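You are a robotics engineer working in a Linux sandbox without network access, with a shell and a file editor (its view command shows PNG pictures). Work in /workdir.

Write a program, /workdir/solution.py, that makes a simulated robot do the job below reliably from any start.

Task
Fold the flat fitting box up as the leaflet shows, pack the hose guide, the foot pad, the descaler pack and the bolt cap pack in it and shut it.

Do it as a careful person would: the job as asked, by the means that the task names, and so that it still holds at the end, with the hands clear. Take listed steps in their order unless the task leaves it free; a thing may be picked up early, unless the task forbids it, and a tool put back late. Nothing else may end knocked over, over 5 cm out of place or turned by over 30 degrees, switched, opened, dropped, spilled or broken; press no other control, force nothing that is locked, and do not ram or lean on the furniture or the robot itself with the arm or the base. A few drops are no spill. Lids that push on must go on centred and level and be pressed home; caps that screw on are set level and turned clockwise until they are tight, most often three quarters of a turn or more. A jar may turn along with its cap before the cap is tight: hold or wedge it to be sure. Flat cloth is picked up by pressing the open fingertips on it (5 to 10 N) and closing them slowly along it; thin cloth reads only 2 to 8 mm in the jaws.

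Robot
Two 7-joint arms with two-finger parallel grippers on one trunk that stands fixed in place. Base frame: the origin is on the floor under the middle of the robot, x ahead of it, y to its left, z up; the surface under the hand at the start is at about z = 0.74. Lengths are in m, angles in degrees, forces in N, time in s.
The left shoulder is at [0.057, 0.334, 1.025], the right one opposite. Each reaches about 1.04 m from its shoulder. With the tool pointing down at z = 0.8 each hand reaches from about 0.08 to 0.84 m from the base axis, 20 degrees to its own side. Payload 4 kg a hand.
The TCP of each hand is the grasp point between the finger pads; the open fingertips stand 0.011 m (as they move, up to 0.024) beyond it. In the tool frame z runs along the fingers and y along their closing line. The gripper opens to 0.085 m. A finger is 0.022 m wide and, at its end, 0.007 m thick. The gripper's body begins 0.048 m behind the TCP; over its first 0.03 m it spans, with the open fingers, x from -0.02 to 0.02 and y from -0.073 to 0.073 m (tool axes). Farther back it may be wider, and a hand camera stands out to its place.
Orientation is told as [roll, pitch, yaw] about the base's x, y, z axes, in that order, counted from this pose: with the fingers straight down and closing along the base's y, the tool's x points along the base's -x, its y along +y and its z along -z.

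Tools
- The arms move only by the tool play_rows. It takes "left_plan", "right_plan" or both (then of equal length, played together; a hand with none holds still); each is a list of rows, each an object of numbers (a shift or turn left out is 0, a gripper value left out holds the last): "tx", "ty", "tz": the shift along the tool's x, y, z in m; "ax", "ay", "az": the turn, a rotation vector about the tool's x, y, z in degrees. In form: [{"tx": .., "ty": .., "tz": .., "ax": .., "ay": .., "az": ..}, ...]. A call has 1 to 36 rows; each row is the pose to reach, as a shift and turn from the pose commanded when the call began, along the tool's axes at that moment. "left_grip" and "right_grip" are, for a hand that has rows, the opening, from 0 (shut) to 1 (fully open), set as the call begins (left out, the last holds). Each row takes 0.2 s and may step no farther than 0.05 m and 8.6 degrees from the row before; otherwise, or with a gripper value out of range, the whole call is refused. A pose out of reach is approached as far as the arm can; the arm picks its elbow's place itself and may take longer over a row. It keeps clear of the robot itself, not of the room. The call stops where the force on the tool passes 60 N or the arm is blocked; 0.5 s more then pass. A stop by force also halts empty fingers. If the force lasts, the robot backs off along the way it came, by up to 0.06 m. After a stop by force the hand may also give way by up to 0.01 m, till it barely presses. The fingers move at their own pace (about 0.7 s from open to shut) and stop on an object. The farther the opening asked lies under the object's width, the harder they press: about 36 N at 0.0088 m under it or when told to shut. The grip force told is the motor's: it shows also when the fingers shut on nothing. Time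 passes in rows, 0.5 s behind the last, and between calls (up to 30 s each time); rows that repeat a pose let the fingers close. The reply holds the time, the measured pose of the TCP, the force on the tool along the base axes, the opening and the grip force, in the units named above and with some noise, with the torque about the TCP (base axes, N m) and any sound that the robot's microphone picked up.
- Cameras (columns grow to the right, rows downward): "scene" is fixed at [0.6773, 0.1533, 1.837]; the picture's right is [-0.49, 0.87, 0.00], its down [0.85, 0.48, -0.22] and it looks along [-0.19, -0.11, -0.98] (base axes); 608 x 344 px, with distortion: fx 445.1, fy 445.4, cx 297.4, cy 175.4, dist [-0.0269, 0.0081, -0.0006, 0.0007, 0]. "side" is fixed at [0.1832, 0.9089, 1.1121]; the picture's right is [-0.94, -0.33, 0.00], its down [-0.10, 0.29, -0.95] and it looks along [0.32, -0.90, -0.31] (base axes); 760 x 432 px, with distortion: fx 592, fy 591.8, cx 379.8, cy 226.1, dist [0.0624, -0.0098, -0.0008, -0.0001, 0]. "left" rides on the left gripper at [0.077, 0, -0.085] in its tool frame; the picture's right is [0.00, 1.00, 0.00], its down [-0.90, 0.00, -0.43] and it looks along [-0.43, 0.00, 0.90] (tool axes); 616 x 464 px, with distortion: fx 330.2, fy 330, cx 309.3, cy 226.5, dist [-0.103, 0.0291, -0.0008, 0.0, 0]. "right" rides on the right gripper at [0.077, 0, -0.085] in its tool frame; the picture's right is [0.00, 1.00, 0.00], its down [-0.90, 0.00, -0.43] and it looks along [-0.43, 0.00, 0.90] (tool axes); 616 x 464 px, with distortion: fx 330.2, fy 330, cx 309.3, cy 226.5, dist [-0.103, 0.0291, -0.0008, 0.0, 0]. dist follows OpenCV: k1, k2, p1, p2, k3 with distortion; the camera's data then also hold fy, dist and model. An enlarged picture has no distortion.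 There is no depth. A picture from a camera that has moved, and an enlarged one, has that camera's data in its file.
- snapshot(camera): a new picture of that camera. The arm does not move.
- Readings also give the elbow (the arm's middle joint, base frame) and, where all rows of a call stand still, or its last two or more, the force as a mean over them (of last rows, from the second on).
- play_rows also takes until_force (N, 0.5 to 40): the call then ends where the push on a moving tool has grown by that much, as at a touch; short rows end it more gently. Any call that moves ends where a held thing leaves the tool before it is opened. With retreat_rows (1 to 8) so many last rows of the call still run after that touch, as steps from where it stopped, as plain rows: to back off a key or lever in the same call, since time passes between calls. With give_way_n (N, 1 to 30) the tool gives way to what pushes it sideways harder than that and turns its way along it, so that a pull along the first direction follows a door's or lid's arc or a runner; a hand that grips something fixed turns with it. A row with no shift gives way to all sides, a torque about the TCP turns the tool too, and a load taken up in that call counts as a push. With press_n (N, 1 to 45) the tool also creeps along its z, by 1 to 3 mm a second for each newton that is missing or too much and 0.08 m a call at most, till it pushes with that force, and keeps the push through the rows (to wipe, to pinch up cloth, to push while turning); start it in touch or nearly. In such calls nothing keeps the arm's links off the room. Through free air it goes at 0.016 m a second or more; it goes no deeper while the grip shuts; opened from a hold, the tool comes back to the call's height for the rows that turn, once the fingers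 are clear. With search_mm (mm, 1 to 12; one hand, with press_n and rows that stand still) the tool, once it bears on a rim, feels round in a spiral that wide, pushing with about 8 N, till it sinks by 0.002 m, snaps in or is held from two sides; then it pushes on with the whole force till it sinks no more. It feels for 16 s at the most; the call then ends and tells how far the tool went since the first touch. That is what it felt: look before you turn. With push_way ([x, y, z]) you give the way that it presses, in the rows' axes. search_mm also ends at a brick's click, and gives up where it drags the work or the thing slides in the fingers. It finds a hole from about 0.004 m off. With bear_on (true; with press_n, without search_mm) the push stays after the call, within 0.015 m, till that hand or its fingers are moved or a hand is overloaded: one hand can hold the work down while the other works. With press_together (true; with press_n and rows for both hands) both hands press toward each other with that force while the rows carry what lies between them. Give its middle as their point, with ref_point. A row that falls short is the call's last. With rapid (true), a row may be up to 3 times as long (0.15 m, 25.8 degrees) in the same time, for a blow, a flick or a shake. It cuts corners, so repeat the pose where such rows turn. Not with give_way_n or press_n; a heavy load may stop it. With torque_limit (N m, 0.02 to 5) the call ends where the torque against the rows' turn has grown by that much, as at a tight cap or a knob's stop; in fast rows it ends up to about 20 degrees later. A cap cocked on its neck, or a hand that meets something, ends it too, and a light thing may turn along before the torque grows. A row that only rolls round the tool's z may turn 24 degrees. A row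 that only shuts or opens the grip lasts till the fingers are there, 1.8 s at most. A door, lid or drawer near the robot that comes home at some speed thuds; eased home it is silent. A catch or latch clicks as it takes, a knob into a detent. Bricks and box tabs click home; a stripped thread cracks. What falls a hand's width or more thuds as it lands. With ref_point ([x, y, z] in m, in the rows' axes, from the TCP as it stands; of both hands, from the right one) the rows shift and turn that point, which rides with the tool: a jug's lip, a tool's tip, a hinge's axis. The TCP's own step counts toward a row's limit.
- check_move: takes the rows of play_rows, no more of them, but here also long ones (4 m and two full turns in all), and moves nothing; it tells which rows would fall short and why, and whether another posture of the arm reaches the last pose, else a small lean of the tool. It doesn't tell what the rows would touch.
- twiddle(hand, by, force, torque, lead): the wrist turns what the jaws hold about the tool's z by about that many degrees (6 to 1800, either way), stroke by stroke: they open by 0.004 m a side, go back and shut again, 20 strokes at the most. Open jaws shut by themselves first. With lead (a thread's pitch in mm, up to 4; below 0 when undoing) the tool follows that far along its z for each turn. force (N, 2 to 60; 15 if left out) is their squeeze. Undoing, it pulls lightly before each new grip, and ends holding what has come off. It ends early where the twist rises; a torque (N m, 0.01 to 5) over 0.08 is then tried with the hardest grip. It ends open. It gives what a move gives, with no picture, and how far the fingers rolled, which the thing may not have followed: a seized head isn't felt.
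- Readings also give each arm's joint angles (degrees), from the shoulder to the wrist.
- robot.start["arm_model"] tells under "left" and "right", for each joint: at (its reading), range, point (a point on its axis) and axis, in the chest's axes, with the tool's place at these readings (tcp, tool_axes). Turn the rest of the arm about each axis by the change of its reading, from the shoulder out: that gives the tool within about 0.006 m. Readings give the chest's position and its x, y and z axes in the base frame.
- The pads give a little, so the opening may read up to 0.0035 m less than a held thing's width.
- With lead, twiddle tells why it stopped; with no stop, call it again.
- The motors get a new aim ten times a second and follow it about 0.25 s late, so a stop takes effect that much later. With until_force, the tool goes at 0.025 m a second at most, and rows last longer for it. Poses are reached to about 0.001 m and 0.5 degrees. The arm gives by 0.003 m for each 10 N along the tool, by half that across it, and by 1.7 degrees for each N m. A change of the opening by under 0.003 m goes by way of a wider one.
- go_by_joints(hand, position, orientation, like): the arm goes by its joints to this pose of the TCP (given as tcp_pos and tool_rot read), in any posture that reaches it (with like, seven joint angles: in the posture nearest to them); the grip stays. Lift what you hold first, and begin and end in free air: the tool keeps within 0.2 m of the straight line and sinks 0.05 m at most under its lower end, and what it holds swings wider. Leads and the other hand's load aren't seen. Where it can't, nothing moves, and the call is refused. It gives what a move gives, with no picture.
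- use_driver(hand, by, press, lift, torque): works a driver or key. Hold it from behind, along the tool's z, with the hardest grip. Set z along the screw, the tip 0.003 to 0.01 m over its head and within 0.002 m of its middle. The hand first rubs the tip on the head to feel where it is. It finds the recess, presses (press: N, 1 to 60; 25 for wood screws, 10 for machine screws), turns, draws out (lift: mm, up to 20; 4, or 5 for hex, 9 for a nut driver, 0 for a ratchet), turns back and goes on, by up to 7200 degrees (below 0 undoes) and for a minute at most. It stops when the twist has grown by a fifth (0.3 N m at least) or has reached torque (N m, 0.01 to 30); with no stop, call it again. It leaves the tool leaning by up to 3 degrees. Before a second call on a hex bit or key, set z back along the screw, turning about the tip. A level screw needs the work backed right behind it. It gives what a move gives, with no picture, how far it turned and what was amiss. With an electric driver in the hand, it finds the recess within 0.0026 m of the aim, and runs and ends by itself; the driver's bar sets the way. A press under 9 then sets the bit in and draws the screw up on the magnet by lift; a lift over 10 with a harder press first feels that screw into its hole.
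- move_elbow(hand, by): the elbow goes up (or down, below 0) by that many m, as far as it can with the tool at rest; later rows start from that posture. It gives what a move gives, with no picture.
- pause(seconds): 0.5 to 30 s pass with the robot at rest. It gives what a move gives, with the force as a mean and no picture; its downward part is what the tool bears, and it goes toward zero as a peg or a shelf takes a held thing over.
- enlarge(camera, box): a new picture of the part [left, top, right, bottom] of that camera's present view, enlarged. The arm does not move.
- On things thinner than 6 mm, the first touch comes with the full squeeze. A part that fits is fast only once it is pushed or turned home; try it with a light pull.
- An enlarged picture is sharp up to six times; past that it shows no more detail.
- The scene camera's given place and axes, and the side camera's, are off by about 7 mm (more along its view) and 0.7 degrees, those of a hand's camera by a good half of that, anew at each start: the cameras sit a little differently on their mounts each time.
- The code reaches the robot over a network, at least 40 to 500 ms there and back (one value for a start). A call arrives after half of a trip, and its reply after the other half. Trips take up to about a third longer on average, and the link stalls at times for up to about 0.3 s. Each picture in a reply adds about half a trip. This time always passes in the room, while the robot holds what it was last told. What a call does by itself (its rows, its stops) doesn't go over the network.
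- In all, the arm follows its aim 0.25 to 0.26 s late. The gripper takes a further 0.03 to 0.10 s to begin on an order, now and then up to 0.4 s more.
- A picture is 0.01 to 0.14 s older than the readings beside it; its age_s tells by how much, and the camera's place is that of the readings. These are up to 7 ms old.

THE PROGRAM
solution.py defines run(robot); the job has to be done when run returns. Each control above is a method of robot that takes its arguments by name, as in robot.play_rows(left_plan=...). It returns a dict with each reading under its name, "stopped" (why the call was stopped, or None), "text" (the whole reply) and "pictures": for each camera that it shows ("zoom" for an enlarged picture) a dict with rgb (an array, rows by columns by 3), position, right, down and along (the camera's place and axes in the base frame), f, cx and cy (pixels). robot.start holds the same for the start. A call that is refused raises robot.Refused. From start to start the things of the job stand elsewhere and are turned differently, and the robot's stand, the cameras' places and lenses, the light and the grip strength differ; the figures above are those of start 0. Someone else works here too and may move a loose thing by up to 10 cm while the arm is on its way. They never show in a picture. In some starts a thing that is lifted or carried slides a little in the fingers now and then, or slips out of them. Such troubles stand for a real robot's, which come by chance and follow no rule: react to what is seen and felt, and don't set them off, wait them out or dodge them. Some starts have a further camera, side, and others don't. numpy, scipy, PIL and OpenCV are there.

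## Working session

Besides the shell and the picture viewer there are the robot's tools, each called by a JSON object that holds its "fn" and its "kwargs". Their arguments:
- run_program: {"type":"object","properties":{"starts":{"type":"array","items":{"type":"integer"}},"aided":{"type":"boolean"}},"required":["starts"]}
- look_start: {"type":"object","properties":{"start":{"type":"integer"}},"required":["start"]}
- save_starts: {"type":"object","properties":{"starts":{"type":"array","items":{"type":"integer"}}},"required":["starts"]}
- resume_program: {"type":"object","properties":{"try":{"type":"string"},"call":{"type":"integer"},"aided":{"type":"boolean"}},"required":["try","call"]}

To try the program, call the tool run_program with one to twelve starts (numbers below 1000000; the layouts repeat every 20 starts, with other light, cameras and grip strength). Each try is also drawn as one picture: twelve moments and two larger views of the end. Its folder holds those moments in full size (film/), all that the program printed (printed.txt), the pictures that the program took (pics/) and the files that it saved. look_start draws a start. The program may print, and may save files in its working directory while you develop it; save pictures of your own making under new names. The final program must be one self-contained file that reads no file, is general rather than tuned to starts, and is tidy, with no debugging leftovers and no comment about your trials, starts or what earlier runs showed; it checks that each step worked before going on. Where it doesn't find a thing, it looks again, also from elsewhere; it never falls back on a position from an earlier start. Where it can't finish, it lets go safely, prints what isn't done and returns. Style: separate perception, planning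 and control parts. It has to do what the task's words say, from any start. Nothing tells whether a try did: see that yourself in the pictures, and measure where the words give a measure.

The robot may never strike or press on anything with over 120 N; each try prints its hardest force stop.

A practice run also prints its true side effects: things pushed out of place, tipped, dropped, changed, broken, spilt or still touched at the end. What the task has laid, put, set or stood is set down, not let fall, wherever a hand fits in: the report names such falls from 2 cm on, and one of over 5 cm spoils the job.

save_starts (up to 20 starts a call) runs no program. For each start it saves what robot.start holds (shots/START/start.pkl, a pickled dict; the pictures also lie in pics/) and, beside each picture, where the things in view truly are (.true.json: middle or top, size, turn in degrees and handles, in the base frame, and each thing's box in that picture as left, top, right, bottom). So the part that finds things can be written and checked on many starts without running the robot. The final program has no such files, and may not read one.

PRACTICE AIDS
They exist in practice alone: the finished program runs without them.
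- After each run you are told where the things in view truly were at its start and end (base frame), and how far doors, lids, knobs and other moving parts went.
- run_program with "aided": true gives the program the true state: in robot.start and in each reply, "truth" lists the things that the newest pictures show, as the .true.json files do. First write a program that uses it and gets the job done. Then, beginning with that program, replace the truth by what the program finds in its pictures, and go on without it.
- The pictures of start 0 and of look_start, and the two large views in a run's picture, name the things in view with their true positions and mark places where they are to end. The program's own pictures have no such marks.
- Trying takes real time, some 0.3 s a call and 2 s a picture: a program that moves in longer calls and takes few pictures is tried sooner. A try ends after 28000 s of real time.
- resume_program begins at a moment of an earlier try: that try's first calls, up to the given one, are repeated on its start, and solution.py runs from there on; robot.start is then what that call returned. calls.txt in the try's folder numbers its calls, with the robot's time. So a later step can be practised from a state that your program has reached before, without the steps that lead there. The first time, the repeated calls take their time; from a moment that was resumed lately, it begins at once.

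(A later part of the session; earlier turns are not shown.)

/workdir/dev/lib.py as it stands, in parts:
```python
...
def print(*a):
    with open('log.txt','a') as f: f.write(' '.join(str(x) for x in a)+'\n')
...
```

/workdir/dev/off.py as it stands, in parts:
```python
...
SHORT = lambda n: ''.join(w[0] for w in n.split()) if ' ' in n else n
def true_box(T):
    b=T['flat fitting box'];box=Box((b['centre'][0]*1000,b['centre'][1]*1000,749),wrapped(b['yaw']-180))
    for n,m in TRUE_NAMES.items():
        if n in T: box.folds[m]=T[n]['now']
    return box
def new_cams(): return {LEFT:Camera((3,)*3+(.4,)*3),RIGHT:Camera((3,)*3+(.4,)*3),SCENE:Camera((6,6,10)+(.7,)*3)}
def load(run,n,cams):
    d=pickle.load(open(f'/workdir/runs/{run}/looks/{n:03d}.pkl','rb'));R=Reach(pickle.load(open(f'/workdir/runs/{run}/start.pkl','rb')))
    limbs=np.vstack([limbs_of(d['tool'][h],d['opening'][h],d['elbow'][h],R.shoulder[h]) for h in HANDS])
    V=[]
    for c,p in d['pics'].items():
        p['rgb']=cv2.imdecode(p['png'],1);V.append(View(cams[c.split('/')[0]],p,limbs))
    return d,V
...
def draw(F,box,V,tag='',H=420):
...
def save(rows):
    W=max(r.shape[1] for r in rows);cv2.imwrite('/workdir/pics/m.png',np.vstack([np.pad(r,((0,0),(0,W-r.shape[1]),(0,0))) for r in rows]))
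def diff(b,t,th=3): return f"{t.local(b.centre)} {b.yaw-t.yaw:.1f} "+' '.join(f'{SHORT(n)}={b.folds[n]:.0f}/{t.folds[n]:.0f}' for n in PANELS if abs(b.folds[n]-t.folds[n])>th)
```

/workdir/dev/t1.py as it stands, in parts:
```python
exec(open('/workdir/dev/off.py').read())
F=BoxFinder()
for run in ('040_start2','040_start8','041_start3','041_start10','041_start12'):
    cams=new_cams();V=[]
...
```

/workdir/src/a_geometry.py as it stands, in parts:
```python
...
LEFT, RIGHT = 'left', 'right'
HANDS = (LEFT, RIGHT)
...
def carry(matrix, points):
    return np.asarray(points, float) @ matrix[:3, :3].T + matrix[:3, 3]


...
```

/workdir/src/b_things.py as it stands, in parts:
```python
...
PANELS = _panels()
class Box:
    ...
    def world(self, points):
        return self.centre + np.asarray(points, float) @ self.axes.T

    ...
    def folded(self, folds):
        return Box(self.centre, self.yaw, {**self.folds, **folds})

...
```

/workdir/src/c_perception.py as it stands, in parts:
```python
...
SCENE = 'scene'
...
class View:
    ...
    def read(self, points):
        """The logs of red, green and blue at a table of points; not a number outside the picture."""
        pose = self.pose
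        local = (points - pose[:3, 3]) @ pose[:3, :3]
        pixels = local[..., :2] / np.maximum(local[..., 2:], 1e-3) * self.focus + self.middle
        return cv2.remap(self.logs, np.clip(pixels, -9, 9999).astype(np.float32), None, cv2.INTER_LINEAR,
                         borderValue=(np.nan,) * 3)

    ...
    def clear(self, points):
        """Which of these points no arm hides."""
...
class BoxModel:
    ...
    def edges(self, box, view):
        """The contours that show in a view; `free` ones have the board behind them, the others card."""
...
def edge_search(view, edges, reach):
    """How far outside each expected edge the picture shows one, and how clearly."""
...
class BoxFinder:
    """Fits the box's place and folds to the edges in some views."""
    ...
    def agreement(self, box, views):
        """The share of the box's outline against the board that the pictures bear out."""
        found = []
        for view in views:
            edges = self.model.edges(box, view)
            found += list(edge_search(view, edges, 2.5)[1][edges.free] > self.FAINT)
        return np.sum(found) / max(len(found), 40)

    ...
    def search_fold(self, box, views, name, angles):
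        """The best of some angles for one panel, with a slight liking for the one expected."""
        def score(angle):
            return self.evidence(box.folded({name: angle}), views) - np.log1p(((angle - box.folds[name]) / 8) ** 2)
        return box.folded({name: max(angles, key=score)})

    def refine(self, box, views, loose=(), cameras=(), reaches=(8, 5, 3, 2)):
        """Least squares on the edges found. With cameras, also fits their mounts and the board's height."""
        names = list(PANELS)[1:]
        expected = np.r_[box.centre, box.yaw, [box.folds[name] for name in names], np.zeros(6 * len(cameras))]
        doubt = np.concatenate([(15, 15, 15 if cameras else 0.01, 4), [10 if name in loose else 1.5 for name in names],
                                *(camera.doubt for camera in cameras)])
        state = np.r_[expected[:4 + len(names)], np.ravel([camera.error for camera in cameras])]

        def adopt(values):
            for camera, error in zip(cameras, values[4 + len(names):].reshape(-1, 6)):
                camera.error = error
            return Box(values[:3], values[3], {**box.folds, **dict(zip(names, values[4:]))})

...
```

View /workdir/pics/m.png

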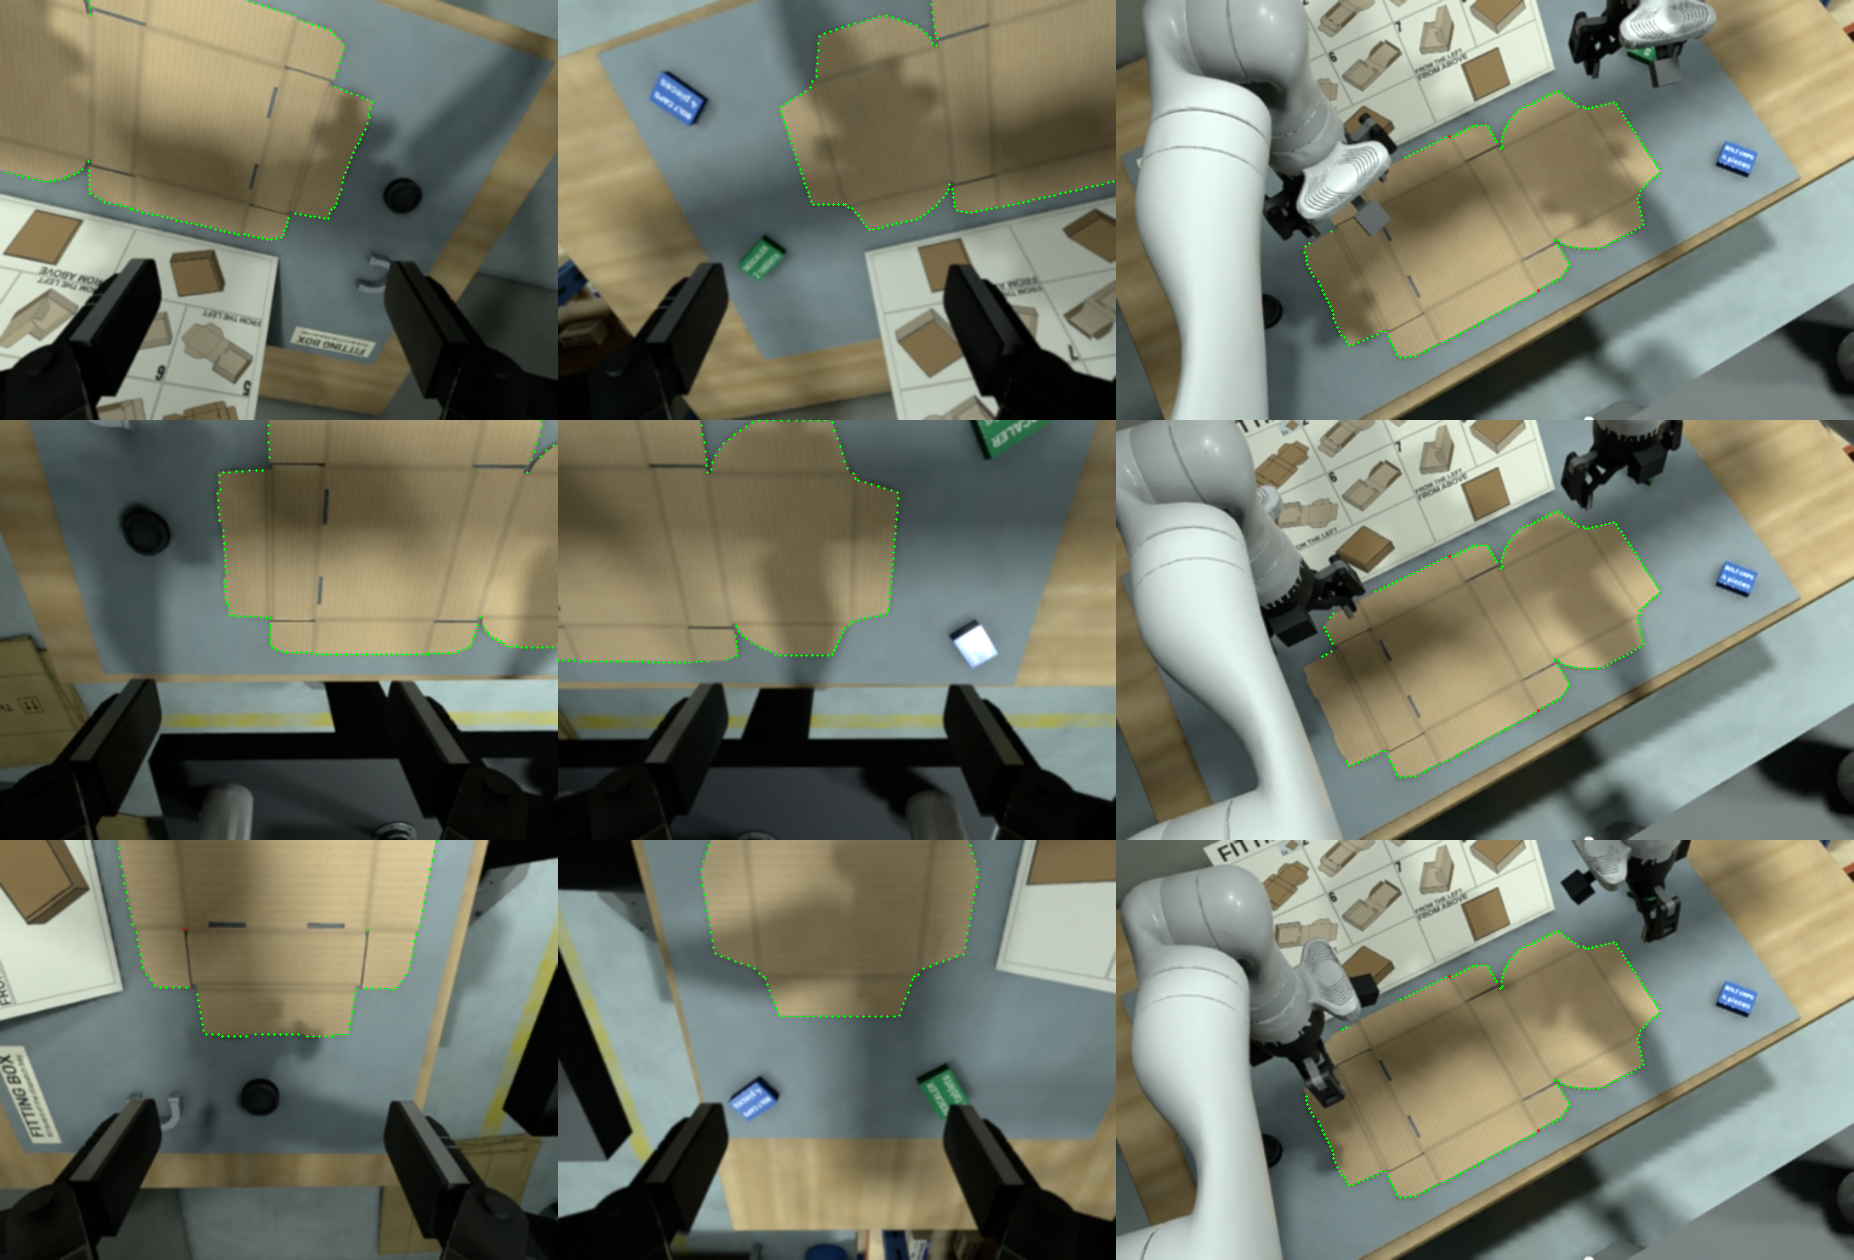

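```bash
cd /workdir; cat > dev/t2.py <<'E'
exec(open('/workdir/dev/off.py').read())
np.set_printoptions(precision=2)
F=BoxFinder()
src=open('/workdir/src/c_perception.py').read().replace("15 if cameras else 0.01","0.01").replace("else 1.5 for","else 0.01 for");exec(src);F=BoxFinder()
for run in ('040_start2','040_start8','041_start3','041_start10','041_start12'):
    cams=new_cams();V=[]
    for n in range(3): d,v=load(run,n,cams);V+=v
    t=true_box(d['truth']);print(d['truth']['flat fitting box'])
    b=F.refine(t,V,cameras=list(cams.values()),reaches=(14,10,6,4,3,2,2));print(diff(b,t,1),F.agreement(b,V))
    for c in cams.values():print('  ',c.error)
    o=[]
    for v in V:
        e=F.model.edges(b,v);off,c=edge_search(v,e,3);k=c>.35;o.append(f'{off[k].mean():.2f}/{off[k].std():.2f}')
    print(o)
    for h in (0,1):
        cams=new_cams();V=[]
        for n in range(3): d,v=load(run,n,cams);V+=[v[h]]
        b=F.refine(t,V,cameras=list(cams.values()),reaches=(14,10,6,4,3,2,2));print('   ',h,diff(b,t,1))
E
python3 dev/t2.py; grep -h "hold:" runs/041_start*/log.txt | grep -v "12[0-9]\.[0-9]\]" | awk 'NR%3==0' | cut -c1-100 | head -20
```

```text
{'name': 'flat fitting box', 'centre': [0.592, 0.107, 0.75], 'size': [0.178, 0.163, 0.003], 'yaw': 176.0, 'tilt': 0, 'foot_top_z': [0.749, 0.752]}
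[-1.08  1.76 -0.  ] 0.1  0.9939849624060151
   [-0.28  2.17 -6.07 -0.25 -0.05 -0.1 ]
   [ 1.7  -0.67 -0.54  0.12  0.34  0.05]
   [-1.71  0.28 11.46 -0.33 -0.36 -0.26]
['-0.26/0.65', '0.33/0.76', '0.09/0.26', '-0.09/0.66', '0.23/0.49', '0.10/0.28', '-0.04/0.68', '-0.01/0.36', '0.10/0.29']
    0 [-1.38  2.95 -0.  ] -0.1 
    1 [-0.75  0.62 -0.  ] 0.0 
{'name': 'flat fitting box', 'centre': [0.489, -0.052, 0.75], 'size': [0.178, 0.163, 0.003], 'yaw': -177.0, 'tilt': 0, 'foot_top_z': [0.749, 0.752]}
[-1.85  0.59  0.  ] 0.0  0.9951845906902087
   [ 0.47 -1.73  7.68 -0.1   0.11 -0.09]
   [ 1.14  1.35  0.71 -0.18  0.2   0.08]
   [ 0.01 -2.6   6.03  0.64 -0.11 -0.17]
['0.38/0.53', '0.18/0.41', '0.02/0.23', '0.26/0.71', '0.19/0.43', '0.05/0.23', '0.40/0.36', '0.03/0.35', '0.03/0.23']
    0 [-2.1   1.58  0.  ] -0.2 
    1 [-2.07 -0.08  0.  ] 0.1 
{'name': 'flat fitting box', 'centre': [0.523, 0.104, 0.75], 'size': [0.178, 0.163, 0.003], 'yaw': 179.0, 'tilt': 0, 'foot_top_z': [0.749, 0.752]}
[-0.22  1.8   0.  ] 0.1  0.994619523443505
   [ 2.3  -0.65  5.72 -0.09  0.24 -0.39]
   [ 0.39 -1.03  3.62 -0.05  0.09 -0.25]
   [ 1.08 -0.94  8.91  0.02  0.32 -0.14]
['0.11/0.43', '0.30/0.32', '0.07/0.22', '0.47/0.52', '0.13/0.61', '0.06/0.22', '0.15/0.33', '0.45/0.33', '0.08/0.24']
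    0 [-1.45  2.64  0.  ] -0.5 
    1 [1.41 1.08 0.  ] -0.2 
{'name': 'flat fitting box', 'centre': [0.455, 0.208, 0.75], 'size': [0.178, 0.163, 0.003], 'yaw': 177.0, 'tilt': 0, 'foot_top_z': [0.749, 0.752]}
[-0.06 -0.74  0.  ] 0.3  0.9929411764705882
   [-1.34  1.99  5.61 -0.28 -0.13 -0.1 ]
   [-1.94  1.37  1.09 -0.15 -0.15 -0.63]
   [ 0.31  1.91  1.96 -0.53  0.13  0.24]
['0.25/0.51', '0.13/0.32', '0.05/0.25', '0.21/0.43', '0.03/0.45', '0.05/0.25', '-0.03/0.41', '-0.03/0.34', '0.04/0.24']
    0 [-0.44 -0.84  0.  ] 0.2 
    1 [ 3.54 -0.72  0.  ] -0.5 
{'name': 'flat fitting box', 'centre': [0.568, 0.071, 0.75], 'size': [0.178, 0.163, 0.003], 'yaw': 176.0, 'tilt': 0, 'foot_top_z': [0.749, 0.752]}
[0.27 1.44 0.  ] -0.4  0.9955123410620793
   [-1.55 -0.17  0.99 -0.14 -0.18  0.18]
   [-1.92 -0.33 -0.48  0.04 -0.17  0.04]
   [-3.59 -0.73  1.88  0.21 -0.76  0.43]
['0.10/0.30', '0.12/0.41', '0.03/0.30', '-0.08/0.46', '0.22/0.36', '0.03/0.28', '0.23/0.33', '-0.03/0.33', '0.01/0.29']
    0 [0.84 2.02 0.  ] -0.2 
    1 [-0.47  0.78 -0.  ] -0.3 
21 43s hold:699 | r [0.9 -44. 4.5] F[-3.3 -1. 43.5] w0
54 95s hold:699 | l [0.6 44.5 4.3] F[1.5 -2.2 42.9] w0
101 180s hold:699 | r [3.1 -33.4 3.6] F[-1.3 -0.8 41. ] w0
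166 288s hold:699 | l [25. -55.1 32.9] F[2.5 1.8 4.9] w10
21 32s hold:699 | r [1.3 -45.7 4.2] F[-3.1 0.3 41.3] w0
54 86s hold:699 | l [-0.3 45.1 4.5] F[-0. 0.4 43.6] w0
100 174s hold:699 | r [2. -35.1 3.5] F[-0.5 -0.5 39.4] w0
165 289s hold:699 | l [1.8 -171.7 4.4] F[-1.7 0. 42.9] w0
234 407s hold:699 | l [49.6 71.1 57.1] F[0.4 -0.5 29.3] w0
351 581s hold:699 | l [49.2 71.9 56.6] F[1.3 0.4 29.8] w0
21 35s hold:699 | r [-0.4 -44.1 4.3] F[-1.6 1.5 41.6] w0
54 86s hold:699 | l [-1.1 45. 4.3] F[1.4 -1.4 42.6] w0
101 169s hold:699 | r [-0.9 -33.7 3.7] F[-2.7 -0.1 39.4] w0
166 278s hold:699 | l [-0.6 -171.5 4.3] F[-1.3 -0.8 42.4] w0
235 390s hold:699 | l [51.4 74.3 56.7] F[0. 0.5 30.5] w0
351 548s hold:698 | l [48.9 72.4 56.6] F[-7.1 2.9 30.3] w0
```

```bash
cd /workdir; cat > dev/t3.py <<'E'
exec(open('/workdir/dev/off.py').read())
np.set_printoptions(precision=2)
src=open('/workdir/src/c_perception.py').read().replace("(15, 15, 15 if cameras else 0.01, 4)","(.01,.01,.01,.001)").replace("else 1.5 for","else 0.01 for");exec(src);F=BoxFinder()
for run in ('040_start2','041_start3','041_start10'):
  for h in(0,1,2):
    for n in range(3):
        cams=new_cams();d,v=load(run,n,cams);v=v[h];t=true_box(d['truth']);v.camera.doubt*=5
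        F.refine(t,[v],cameras=[v.camera],reaches=(14,10,6,4,3,2,2))
        e=F.model.edges(t,v);off,c=edge_search(v,e,3);k=c>.35
        p=d['pics'][(LEFT,RIGHT,SCENE)[h]]
        x=''
        if h<2:
            m=np.linalg.inv(d['tool'][HANDS[h]])@v.given;x=f'{m[:3,3]} {Rotation.from_matrix(m[:3,:3]).as_euler("zyx",degrees=True)}'
        print(run,h,n,v.camera.error,f'{off[k].mean():.2f}/{off[k].std():.2f}',x,p['age_s'])
E
python3 dev/t3.py
```

```text
040_start2 0 0 [-0.96  2.21 -7.49 -0.36 -0.38 -0.15] -0.04/0.37 [ 76.9    1.98 -83.91] [ 89.96 -25.5   -0.05] 0.031
040_start2 0 1 [ 0.95  0.88 -7.51 -0.33  0.16 -0.05] -0.03/0.30 [ 76.24  -2.24 -83.67] [ 89.89 -25.53   0.01] 0.028
040_start2 0 2 [-1.17  2.07 -8.27  0.13 -0.11 -0.1 ] -0.06/0.21 [ 74.81   0.38 -83.7 ] [ 89.9  -25.57  -0.04] 0.033
040_start2 1 0 [1.37 0.18 0.08 0.12 0.43 0.09] 0.02/0.33 [ 77.91   0.2  -85.16] [ 89.9  -25.5   -0.05] 0.035
040_start2 1 1 [ 1.51  0.38 -0.05  0.34  0.51  0.1 ] 0.03/0.33 [ 75.55  -0.59 -85.2 ] [ 89.93 -25.55   0.02] 0.031
040_start2 1 2 [ 2.62 -0.24 -0.79 -0.04  0.29  0.08] 0.06/0.27 [ 77.64  -0.87 -85.3 ] [ 90.01 -25.47   0.02] 0.037
040_start2 2 0 [-2.09 -2.45 12.07 -0.43 -0.25 -0.19] 0.04/0.28  0.031
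040_start2 2 1 [-2.09 -3.12 11.98 -0.47 -0.25 -0.18] 0.03/0.28  0.028
040_start2 2 2 [-1.61 -2.61 12.11 -0.44 -0.28 -0.18] 0.04/0.27  0.033
041_start3 0 0 [-0.16  0.16  7.08  0.01  0.26 -0.41] 0.00/0.35 [ 76.64   1.55 -83.77] [ 90.03 -25.41  -0.02] 0.039
041_start3 0 1 [ 5.03 -0.06  8.05  0.02  0.3  -0.44] 0.05/0.32 [ 77.03  -1.8  -84.14] [ 90.11 -25.56  -0.02] 0.022
041_start3 0 2 [ 1.82 -0.92  6.04  0.2   0.31 -0.44] 0.03/0.30 [ 75.1   -0.21 -84.04] [ 90.02 -25.51  -0.04] 0.042
041_start3 1 0 [ 0.33 -0.73  4.97 -0.04 -0.05 -0.2 ] 0.03/0.27 [ 77.7    0.81 -84.89] [ 90.13 -25.52   0.05] 0.041
041_start3 1 1 [ 1.6  -0.69  5.21 -0.09  0.09 -0.21] 0.07/0.33 [ 76.3   -0.71 -85.2 ] [ 90.03 -25.51   0.03] 0.04
041_start3 1 2 [ 0.25 -1.18  5.28 -0.22  0.01 -0.08] 0.00/0.33 [ 77.56  -0.55 -85.33] [ 90.12 -25.52   0.03] 0.037
041_start3 2 0 [ 1.34 -3.81  9.77 -0.08  0.39 -0.12] 0.03/0.19  0.044
041_start3 2 1 [ 2.07 -4.33  9.07 -0.11  0.35 -0.11] 0.02/0.22  0.03
041_start3 2 2 [ 1.62 -3.44  9.85 -0.06  0.37 -0.1 ] 0.02/0.21  0.03
041_start10 0 0 [-0.71  2.94  8.03 -0.21 -0.14  0.12] 0.04/0.30 [ 77.99  -1.2  -83.68] [ 89.97 -25.54   0.02] 0.095
041_start10 0 1 [-2.75  1.86  6.79 -0.19 -0.09  0.15] 0.03/0.30 [ 76.32   1.84 -84.06] [ 90.07 -25.45   0.01] 0.072
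041_start10 0 2 [-2.05  3.97  7.08 -0.11 -0.22  0.14] 0.03/0.34 [ 78.47   0.39 -83.96] [ 89.96 -25.48  -0.02] 0.087
041_start10 1 0 [-1.92  0.71  1.08 -0.07 -0.11 -0.5 ] 0.03/0.27 [ 76.17  -0.96 -85.56] [ 90.02 -25.52  -0.05] 0.073
041_start10 1 1 [-3.36  2.44  2.31 -0.1  -0.07 -0.59] 0.03/0.31 [ 77.32   1.07 -84.99] [ 89.93 -25.46  -0.08] 0.083
041_start10 1 2 [-2.77  0.73  0.81 -0.17 -0.23 -0.53] 0.01/0.29 [ 75.75   0.42 -85.13] [ 90.   -25.52   0.02] 0.095
041_start10 2 0 [-0.38  0.42  1.99 -0.61  0.15  0.5 ] 0.04/0.25  0.087
041_start10 2 1 [-0.71  0.18  2.28 -0.62  0.17  0.5 ] 0.02/0.26  0.064
041_start10 2 2 [-0.6   0.58  2.39 -0.61  0.17  0.52] 0.03/0.24  0.066
```

```bash
cd /workdir; cat > dev/t4.py <<'E'
exec(open('/workdir/dev/off.py').read())
np.set_printoptions(precision=2)
for run in ('040_start2','041_start3','041_start10','041_start12'):
  for h in HANDS:
    B=[]
    for f in sorted(glob.glob(f'/workdir/runs/{run}/looks/*.pkl')):
        d=pickle.load(open(f,'rb'));B.append(1000*d['pics'][h]['position']-carry(d['tool'][h],(77,0,-85)))
    B=np.array(B);print(run,h,B.mean(0),B.std(0),np.abs(B-B.mean(0)).max(0))
    if run=='041_start3':print(B[:12].T)
E
python3 dev/t4.py
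```

```text
040_start2 left [-0.59  2.04 -1.24] [0.17 0.32 0.18] [0.36 0.69 0.41]
040_start2 right [-0.97  0.81  0.23] [0.22 0.25 0.16] [0.49 0.48 0.34]
041_start3 left [ 0.17  1.56 -0.98] [0.19 0.25 0.16] [0.46 0.69 0.41]
[[-0.03  0.06  0.24  0.14  0.24  0.15  0.55 -0.01 -0.06  0.15 -0.05 -0.04]
 [ 1.59  1.8   1.9   2.25  2.05  1.84  1.75  1.69  1.25  1.42  1.42  1.45]
 [-1.23 -0.87 -0.97 -1.13 -1.13 -1.06 -0.93 -0.97 -0.88 -0.81 -0.91 -0.91]]
041_start3 right [-0.44  0.91  0.03] [0.3  0.25 0.27] [1.19 0.54 0.73]
[[-0.45 -0.69 -0.54 -0.28 -0.03 -0.    0.07 -0.31 -0.57 -0.54 -0.6  -0.6 ]
 [ 0.97  0.72  0.57  1.28  0.95  1.22  1.15  0.9   0.7   0.8   0.85  0.77]
 [-0.1   0.2   0.34  0.35  0.09 -0.01 -0.01 -0.1   0.2  -0.21 -0.03 -0.32]]
041_start10 left [-0.65 -1.74 -1.05] [0.22 0.22 0.18] [0.54 0.48 0.42]
041_start10 right [ 0.4  -1.03  0.08] [0.21 0.19 0.24] [0.46 0.29 0.51]
041_start12 left [ 0.93  0.93 -0.92] [0.17 0.29 0.18] [0.4  0.66 0.53]
041_start12 right [ 0.22  0.88 -0.07] [0.21 0.25 0.26] [0.56 0.55 0.71]
```

```bash
cd /workdir; python3 - <<'E'
p='dev/off.py';s=open(p).read()
s=s.replace("        p['rgb']=cv2","        if c in HANDS: p['position']=carry(d['tool'][c],(77,0,-85))/1000\n        p['rgb']=cv2")
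open(p,'w').write(s)
E
python3 dev/t2.py | grep -v centre
```

```text
[-0.28  0.42 -0.  ] 0.1  0.9954785229841748
   [-0.48  2.11 -5.47 -0.23 -0.04 -0.21]
   [ 2.07 -0.25 -0.48  0.11  0.35 -0.01]
   [-1.39  0.04 11.77 -0.31 -0.3  -0.3 ]
['-0.25/0.42', '0.19/0.37', '0.09/0.28', '-0.12/0.44', '0.15/0.37', '0.08/0.29', '-0.07/0.44', '-0.10/0.35', '0.08/0.30']
    0 [-0.83  0.89 -0.  ] -0.1 
    1 [ 0.46 -0.02 -0.  ] 0.0 
[-0.43  1.12  0.  ] -0.0  0.9959871589085072
   [ 0.7  -1.73  8.61 -0.09  0.08 -0.04]
   [ 1.25  1.47  0.77 -0.21  0.17  0.12]
   [-0.1  -2.8   6.6   0.7  -0.1  -0.12]
['0.29/0.44', '0.19/0.36', '0.03/0.24', '0.16/0.63', '0.14/0.36', '0.06/0.24', '0.38/0.39', '0.07/0.30', '0.04/0.24']
    0 [-0.47  1.61  0.  ] -0.2 
    1 [-0.98  0.59  0.  ] 0.1 
[0.06 0.67 0.  ] 0.1  0.9946319018404908
   [ 2.23 -0.54  6.6  -0.05  0.25 -0.45]
   [ 0.61 -0.66  3.8  -0.04  0.08 -0.29]
   [ 1.22 -1.08  9.25  0.06  0.35 -0.2 ]
['0.17/0.45', '0.30/0.30', '0.08/0.23', '0.47/0.38', '0.03/0.56', '0.05/0.24', '0.06/0.40', '0.26/0.30', '0.08/0.24']
    0 [-1.41  0.96  0.  ] -0.5 
    1 [2.03 0.31 0.  ] -0.2 
[0.1  0.58 0.  ] 0.1  0.9921691464369616
   [-1.51  1.52  6.26 -0.26 -0.14  0.04]
   [-2.05  1.41  0.88 -0.16 -0.16 -0.53]
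   [-0.06  1.9   2.11 -0.51  0.1   0.35]
['0.41/0.47', '0.13/0.31', '0.03/0.24', '0.21/0.51', '0.09/0.43', '0.04/0.26', '0.01/0.48', '0.00/0.34', '0.05/0.26']
    0 [0.1 0.8 0. ] 0.2 
    1 [3.   0.37 0.  ] -0.5 
[-0.3   0.33  0.  ] -0.3  0.9955123410620793
   [-1.47 -0.15  1.61 -0.1  -0.18  0.05]
   [-1.64 -0.21 -0.41  0.04 -0.17 -0.05]
   [-3.33 -0.72  1.6   0.2  -0.71  0.32]
['0.08/0.30', '0.12/0.31', '0.04/0.28', '-0.05/0.43', '0.14/0.30', '0.03/0.27', '0.14/0.29', '-0.01/0.29', '0.02/0.29']
    0 [-0.1   0.75  0.  ] -0.2 
    1 [-0.26 -0.02 -0.  ] -0.3 
```

```bash
cd /workdir; python3 - <<'E'
p='src/c_perception.py';s=open(p).read()
s=s.replace("def refine(self, box, views, loose=(), cameras=(), reaches=(8, 5, 3, 2)):","def refine(self, box, views, loose=(), cameras=(), height_doubt=0.01, reaches=(8, 5, 3, 2)):")
s=s.replace("15 if cameras else 0.01","height_doubt").replace("With cameras, also fits their mounts and the board's height.","With cameras, also fits the errors of their mounts.")
open(p,'w').write(s)
E
cat > dev/t5.py <<'E'
exec(open('/workdir/dev/off.py').read())
F=BoxFinder();rng=np.random.default_rng(0)
run=sys.argv[1];show=[int(a) for a in sys.argv[2:]];rows=[]
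cams=new_cams();V=[]
for n in range(3): d,v=load(run,n,cams);V+=v
t=true_box(d['truth']);b=F.refine(t,V,cameras=list(cams.values()),reaches=(14,10,6,4,3,2,2))
for c in cams.values():
    P=b.world([(u,v,3) for u in range(-70,71,20) for v in range(-270,180,20)])
    L=np.vstack([v.read(P[None])[0][v.clear(P)] for v in V if v.camera is c]);c.tint=np.nanmedian(L[:,0]-L[:,2])
for n in range(3,len(glob.glob(f'runs/{run}/looks/*.pkl'))):
    d,V=load(run,n,cams);old=t;t=true_box(d['truth']);t0=time.time()
    loose=[k for k in PANELS if abs(t.folds[k]-old.folds[k])>5]
    b=b.folded({k:t.folds[k]+rng.uniform(-7,7) for k in loose})
    b=F.refine(b,V,loose,reaches=(8,4))
    for k in loose: b=F.search_fold(b,V,k,b.folds[k]+np.arange(-60,61,3))
    b=F.refine(b,V,loose,reaches=(4,3,2))
    print(n,d['tag'][:22].ljust(22),f'{time.time()-t0:.1f}s ag{F.agreement(b,V):.2f}',diff(b,t,2.5),'|',' '.join(f'{SHORT(k)}:{b.folds[k]-t.folds[k]:.0f}' for k in loose))
    if n in show: rows.append(draw(F,b,V,str(n)))
if rows:save(rows)
E
python3 dev/t5.py 041_start3 12 17 35 > /tmp/a.txt & python3 dev/t5.py 041_start12 > /tmp/b.txt; wait; cat /tmp/a.txt
```

```text
3 hold                   0.2s ag1.00 [0.3 0.6 0. ] 0.1  | 
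4 hold                   0.2s ag1.00 [-0.1  0.6  0. ] 0.1  | 
5 lift_edge far side     0.9s ag0.99 [-0.1  0.7  0. ] -0.3  | fs:-2
6 fold_edge far side     3.1s ag0.99 [-0.  -0.2  0. ] -0.2  | fs:-0 ffe:-1 fbe:-0
7 hold                   0.3s ag1.00 [0.1 0.1 0. ] -0.2  | 
8 hold                   0.2s ag1.00 [-0.1  0.3  0. ] -0.1  | 
9 lift_edge near side    1.3s ag0.96 [0.1 0.4 0. ] 0.4  | ns:-1
10 fold_edge near side    3.4s ag0.99 [-0.4  0.6  0. ] -0.4  | ns:1 nfe:1 nbe:1
11 fold_ear near back ear 3.0s ag0.99 [0.1 1.2 0. ] -0.6  | ns:-1 nbe:-2
12 fold_ear far back ear  2.2s ag0.99 [-0.1 -0.2  0. ] -0.6  | fs:-0 fbe:-0
13 hold                   0.2s ag1.00 [-0.4  0.6  0. ] -0.4  | 
14 hold                   0.3s ag1.00 [-0.5  1.3  0. ] -0.3  | 
15 fold_ear far front ear 1.1s ag1.00 [-0.2  1.2  0. ] -0.3  | ffe:-1
16 fold_ear near front ea 1.0s ag0.99 [-0.5  1.3  0. ] -0.1  | nfe:1
17 lift_edge inner        0.9s ag1.00 [0.2 1.8 0. ] -0.4  | inner:0
18 roll_front             4.1s ag0.93 [ 0.9 -0.3  0. ] -0.5 front=55/57 ridge=15/10 | front:-3 ridge:5 inner:1
19 roll_front             2.4s ag0.97 [ 1.1 -0.2  0. ] -0.5 ffe=85/89 | front:-2 inner:-2
20 roll_front             1.9s ag1.00 [1.2 0.4 0. ] 0.0 front=87/90 ridge=111/93 inner=81/86 ffe=85/90 | ridge:18 inner:-5
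21 hold                   0.2s ag1.00 [0.8 1.3 0. ] 0.4 front=85/90 ridge=112/93 inner=82/86 ffe=85/90 | 
22 hold                   0.2s ag1.00 [ 0.4 -0.3  0. ] 0.4 front=84/90 ridge=112/93 inner=82/86 ffe=85/90 | 
23 lift_edge far wing     0.9s ag1.00 [ 0.  -0.3  0. ] -0.1 front=84/90 ridge=112/93 inner=82/86 ffe=85/90 | fw:-2
24 fold_edge far wing     1.3s ag1.00 [ 0.4 -0.5  0. ] -0.3 front=84/90 ridge=113/93 inner=82/86 ffe=85/90 | fw:-1
25 lift_edge near wing    0.9s ag0.98 [-0.2 -0.3  0. ] 0.2 front=84/90 ridge=113/93 inner=82/86 ffe=85/90 | nw:-1
26 fold_edge near wing    1.3s ag0.99 [-0.1 -0.7  0. ] 0.3 front=83/90 ridge=113/93 inner=82/86 ffe=85/90 | nw:-1
27 lift_edge flap         0.9s ag1.00 [-0.2  0.7  0. ] 0.5 front=84/90 ridge=113/93 inner=82/86 ffe=85/90 | flap:1
28 fold_edge flap         0.8s ag0.98 [-0.4  0.7  0. ] 0.4 front=84/90 ridge=112/93 inner=82/86 ffe=85/90 | flap:0
29 hold                   0.2s ag0.99 [ 1.3 -0.7  0. ] -0.0 front=84/90 ridge=111/93 inner=81/86 ffe=85/90 | 
30 hold                   0.2s ag0.98 [ 1.5 -0.6  0. ] -0.1 front=85/90 ridge=109/93 inner=79/86 ffe=85/90 nfe=87/90 | 
31 raise_lid              2.3s ag0.91 [ 1.6 -0.7  0. ] -0.2 front=85/90 ridge=109/93 inner=78/86 lid=14/6 flap=70/73 ffe=85/90 nfe=87/90 | lid:8 flap:-3
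32 raise_lid              1.9s ag0.70 [ 1.7 -0.2  0. ] -0.0 front=86/90 ridge=109/93 inner=78/86 lid=67/15 ffe=86/90 ns=87/90 nfe=87/90 | lid:52
33 raise_lid              1.0s ag0.48 [ 1.7 -0.3  0. ] -0.2 front=86/90 ridge=109/93 inner=78/86 lid=67/14 flap=29/64 ffe=86/90 ns=87/90 nfe=87/90 | flap:-35
34 raise_lid              0.2s ag0.52 [ 1.6 -0.2 -0. ] -0.1 front=86/90 ridge=109/93 inner=78/86 lid=67/14 flap=29/63 ffe=86/90 ns=87/90 nfe=87/90 | 
35 raise_lid              0.2s ag0.74 [ 1.1  0.4 -0. ] -0.2 front=86/90 ridge=109/93 inner=78/86 lid=65/14 flap=29/60 ffe=86/90 ns=87/90 | 
36 pack hose guide        0.8s ag0.67 [ 0.   0.8 -0. ] 0.3 front=86/90 ridge=109/93 inner=78/86 lid=59/2 flap=29/60 ffe=86/90 ns=87/90 | lid:57
37 pack hose guide        0.2s ag0.67 [ 0.1  1.9 -0. ] 0.5 front=86/90 ridge=109/93 inner=78/86 lid=58/2 flap=29/60 ffe=86/90 | 
38 pack hose guide        0.2s ag0.71 [ 0.6  0.1 -0. ] 0.1 ridge=109/93 inner=78/86 lid=58/2 flap=29/60 ffe=86/90 | 
39 pack foot pad          0.1s ag0.67 [ 0.5  1.5 -0. ] 0.3 ridge=109/93 inner=78/86 lid=58/2 flap=29/60 ffe=86/90 | 
40 pack foot pad          1.0s ag0.63 [ 0.5 -0.5 -0. ] 0.1 front=86/90 ridge=109/93 inner=78/86 back=1/39 lid=58/2 flap=29/60 ffe=86/90 | back:-38
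41 pack foot pad          0.2s ag0.66 [ 0.3 -0.8 -0. ] 0.0 front=87/90 ridge=109/93 inner=78/86 back=1/38 lid=58/2 flap=29/60 ffe=86/90 | 
42 pack descaler pack     0.1s ag0.78 [-0.1  1.1 -0. ] -0.3 front=87/90 ridge=109/93 inner=78/86 back=1/38 lid=58/2 flap=29/60 ffe=86/90 | 
43 pack descaler pack     0.2s ag0.88 [ 0.4  0.5 -0. ] -0.2 front=87/90 ridge=109/93 inner=78/86 back=1/38 lid=58/2 flap=29/60 ffe=86/90 | 
44 pack descaler pack     0.2s ag0.85 [-0.1  0.7 -0. ] -0.3 front=87/90 ridge=109/93 inner=78/86 back=1/38 lid=58/2 flap=29/60 ffe=86/90 | 
45 pack bolt cap pack     0.1s ag0.80 [ 0.1  1.  -0. ] 0.0 front=87/90 ridge=109/93 inner=78/86 back=1/38 lid=58/2 flap=29/60 ffe=86/90 | 
46 pack bolt cap pack     0.2s ag0.91 [ 0.1 -1.  -0. ] 0.1 ridge=109/93 inner=78/86 back=1/38 lid=58/2 flap=29/60 ffe=86/90 | 
47 pack bolt cap pack     0.2s ag0.88 [-0.1 -1.  -0. ] -0.6 ridge=109/93 inner=78/86 back=1/38 lid=58/2 flap=29/60 ffe=86/90 nfe=87/90 | 
48 hold                   0.2s ag0.72 [ 1.9  0.4 -0. ] -1.0 front=87/90 ridge=108/93 inner=78/86 back=1/38 lid=58/2 flap=29/60 ffe=86/90 nfe=87/90 | 
49 hold                   0.2s ag0.70 [ 1.8 -0.4 -0. ] -0.3 front=87/90 ridge=108/94 inner=77/86 back=2/38 lid=58/2 flap=29/60 ffe=86/90 nfe=87/90 | 
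50 shut_lid               1.4s ag0.46 [ 2.3 -1.2 -0. ] -0.1 ridge=109/94 inner=78/86 back=2/38 lid=97/48 flap=29/59 ffe=86/90 nfe=87/90 | lid:49
51 shut_lid               2.2s ag0.57 [ 2.4 -0.6 -0. ] -0.0 ridge=109/94 inner=78/86 back=2/38 lid=135/82 flap=59/93 ffe=85/90 nfe=87/90 | lid:53 flap:-34
52 shut_lid               1.8s ag0.99 [ 0.6 -0.6 -0. ] 0.1 front=87/90 ridge=109/93 inner=78/86 lid=89/92 flap=92/87 ffe=85/90 fbe=92/90 nfe=87/90 | back:0 lid:-4 flap:5
```

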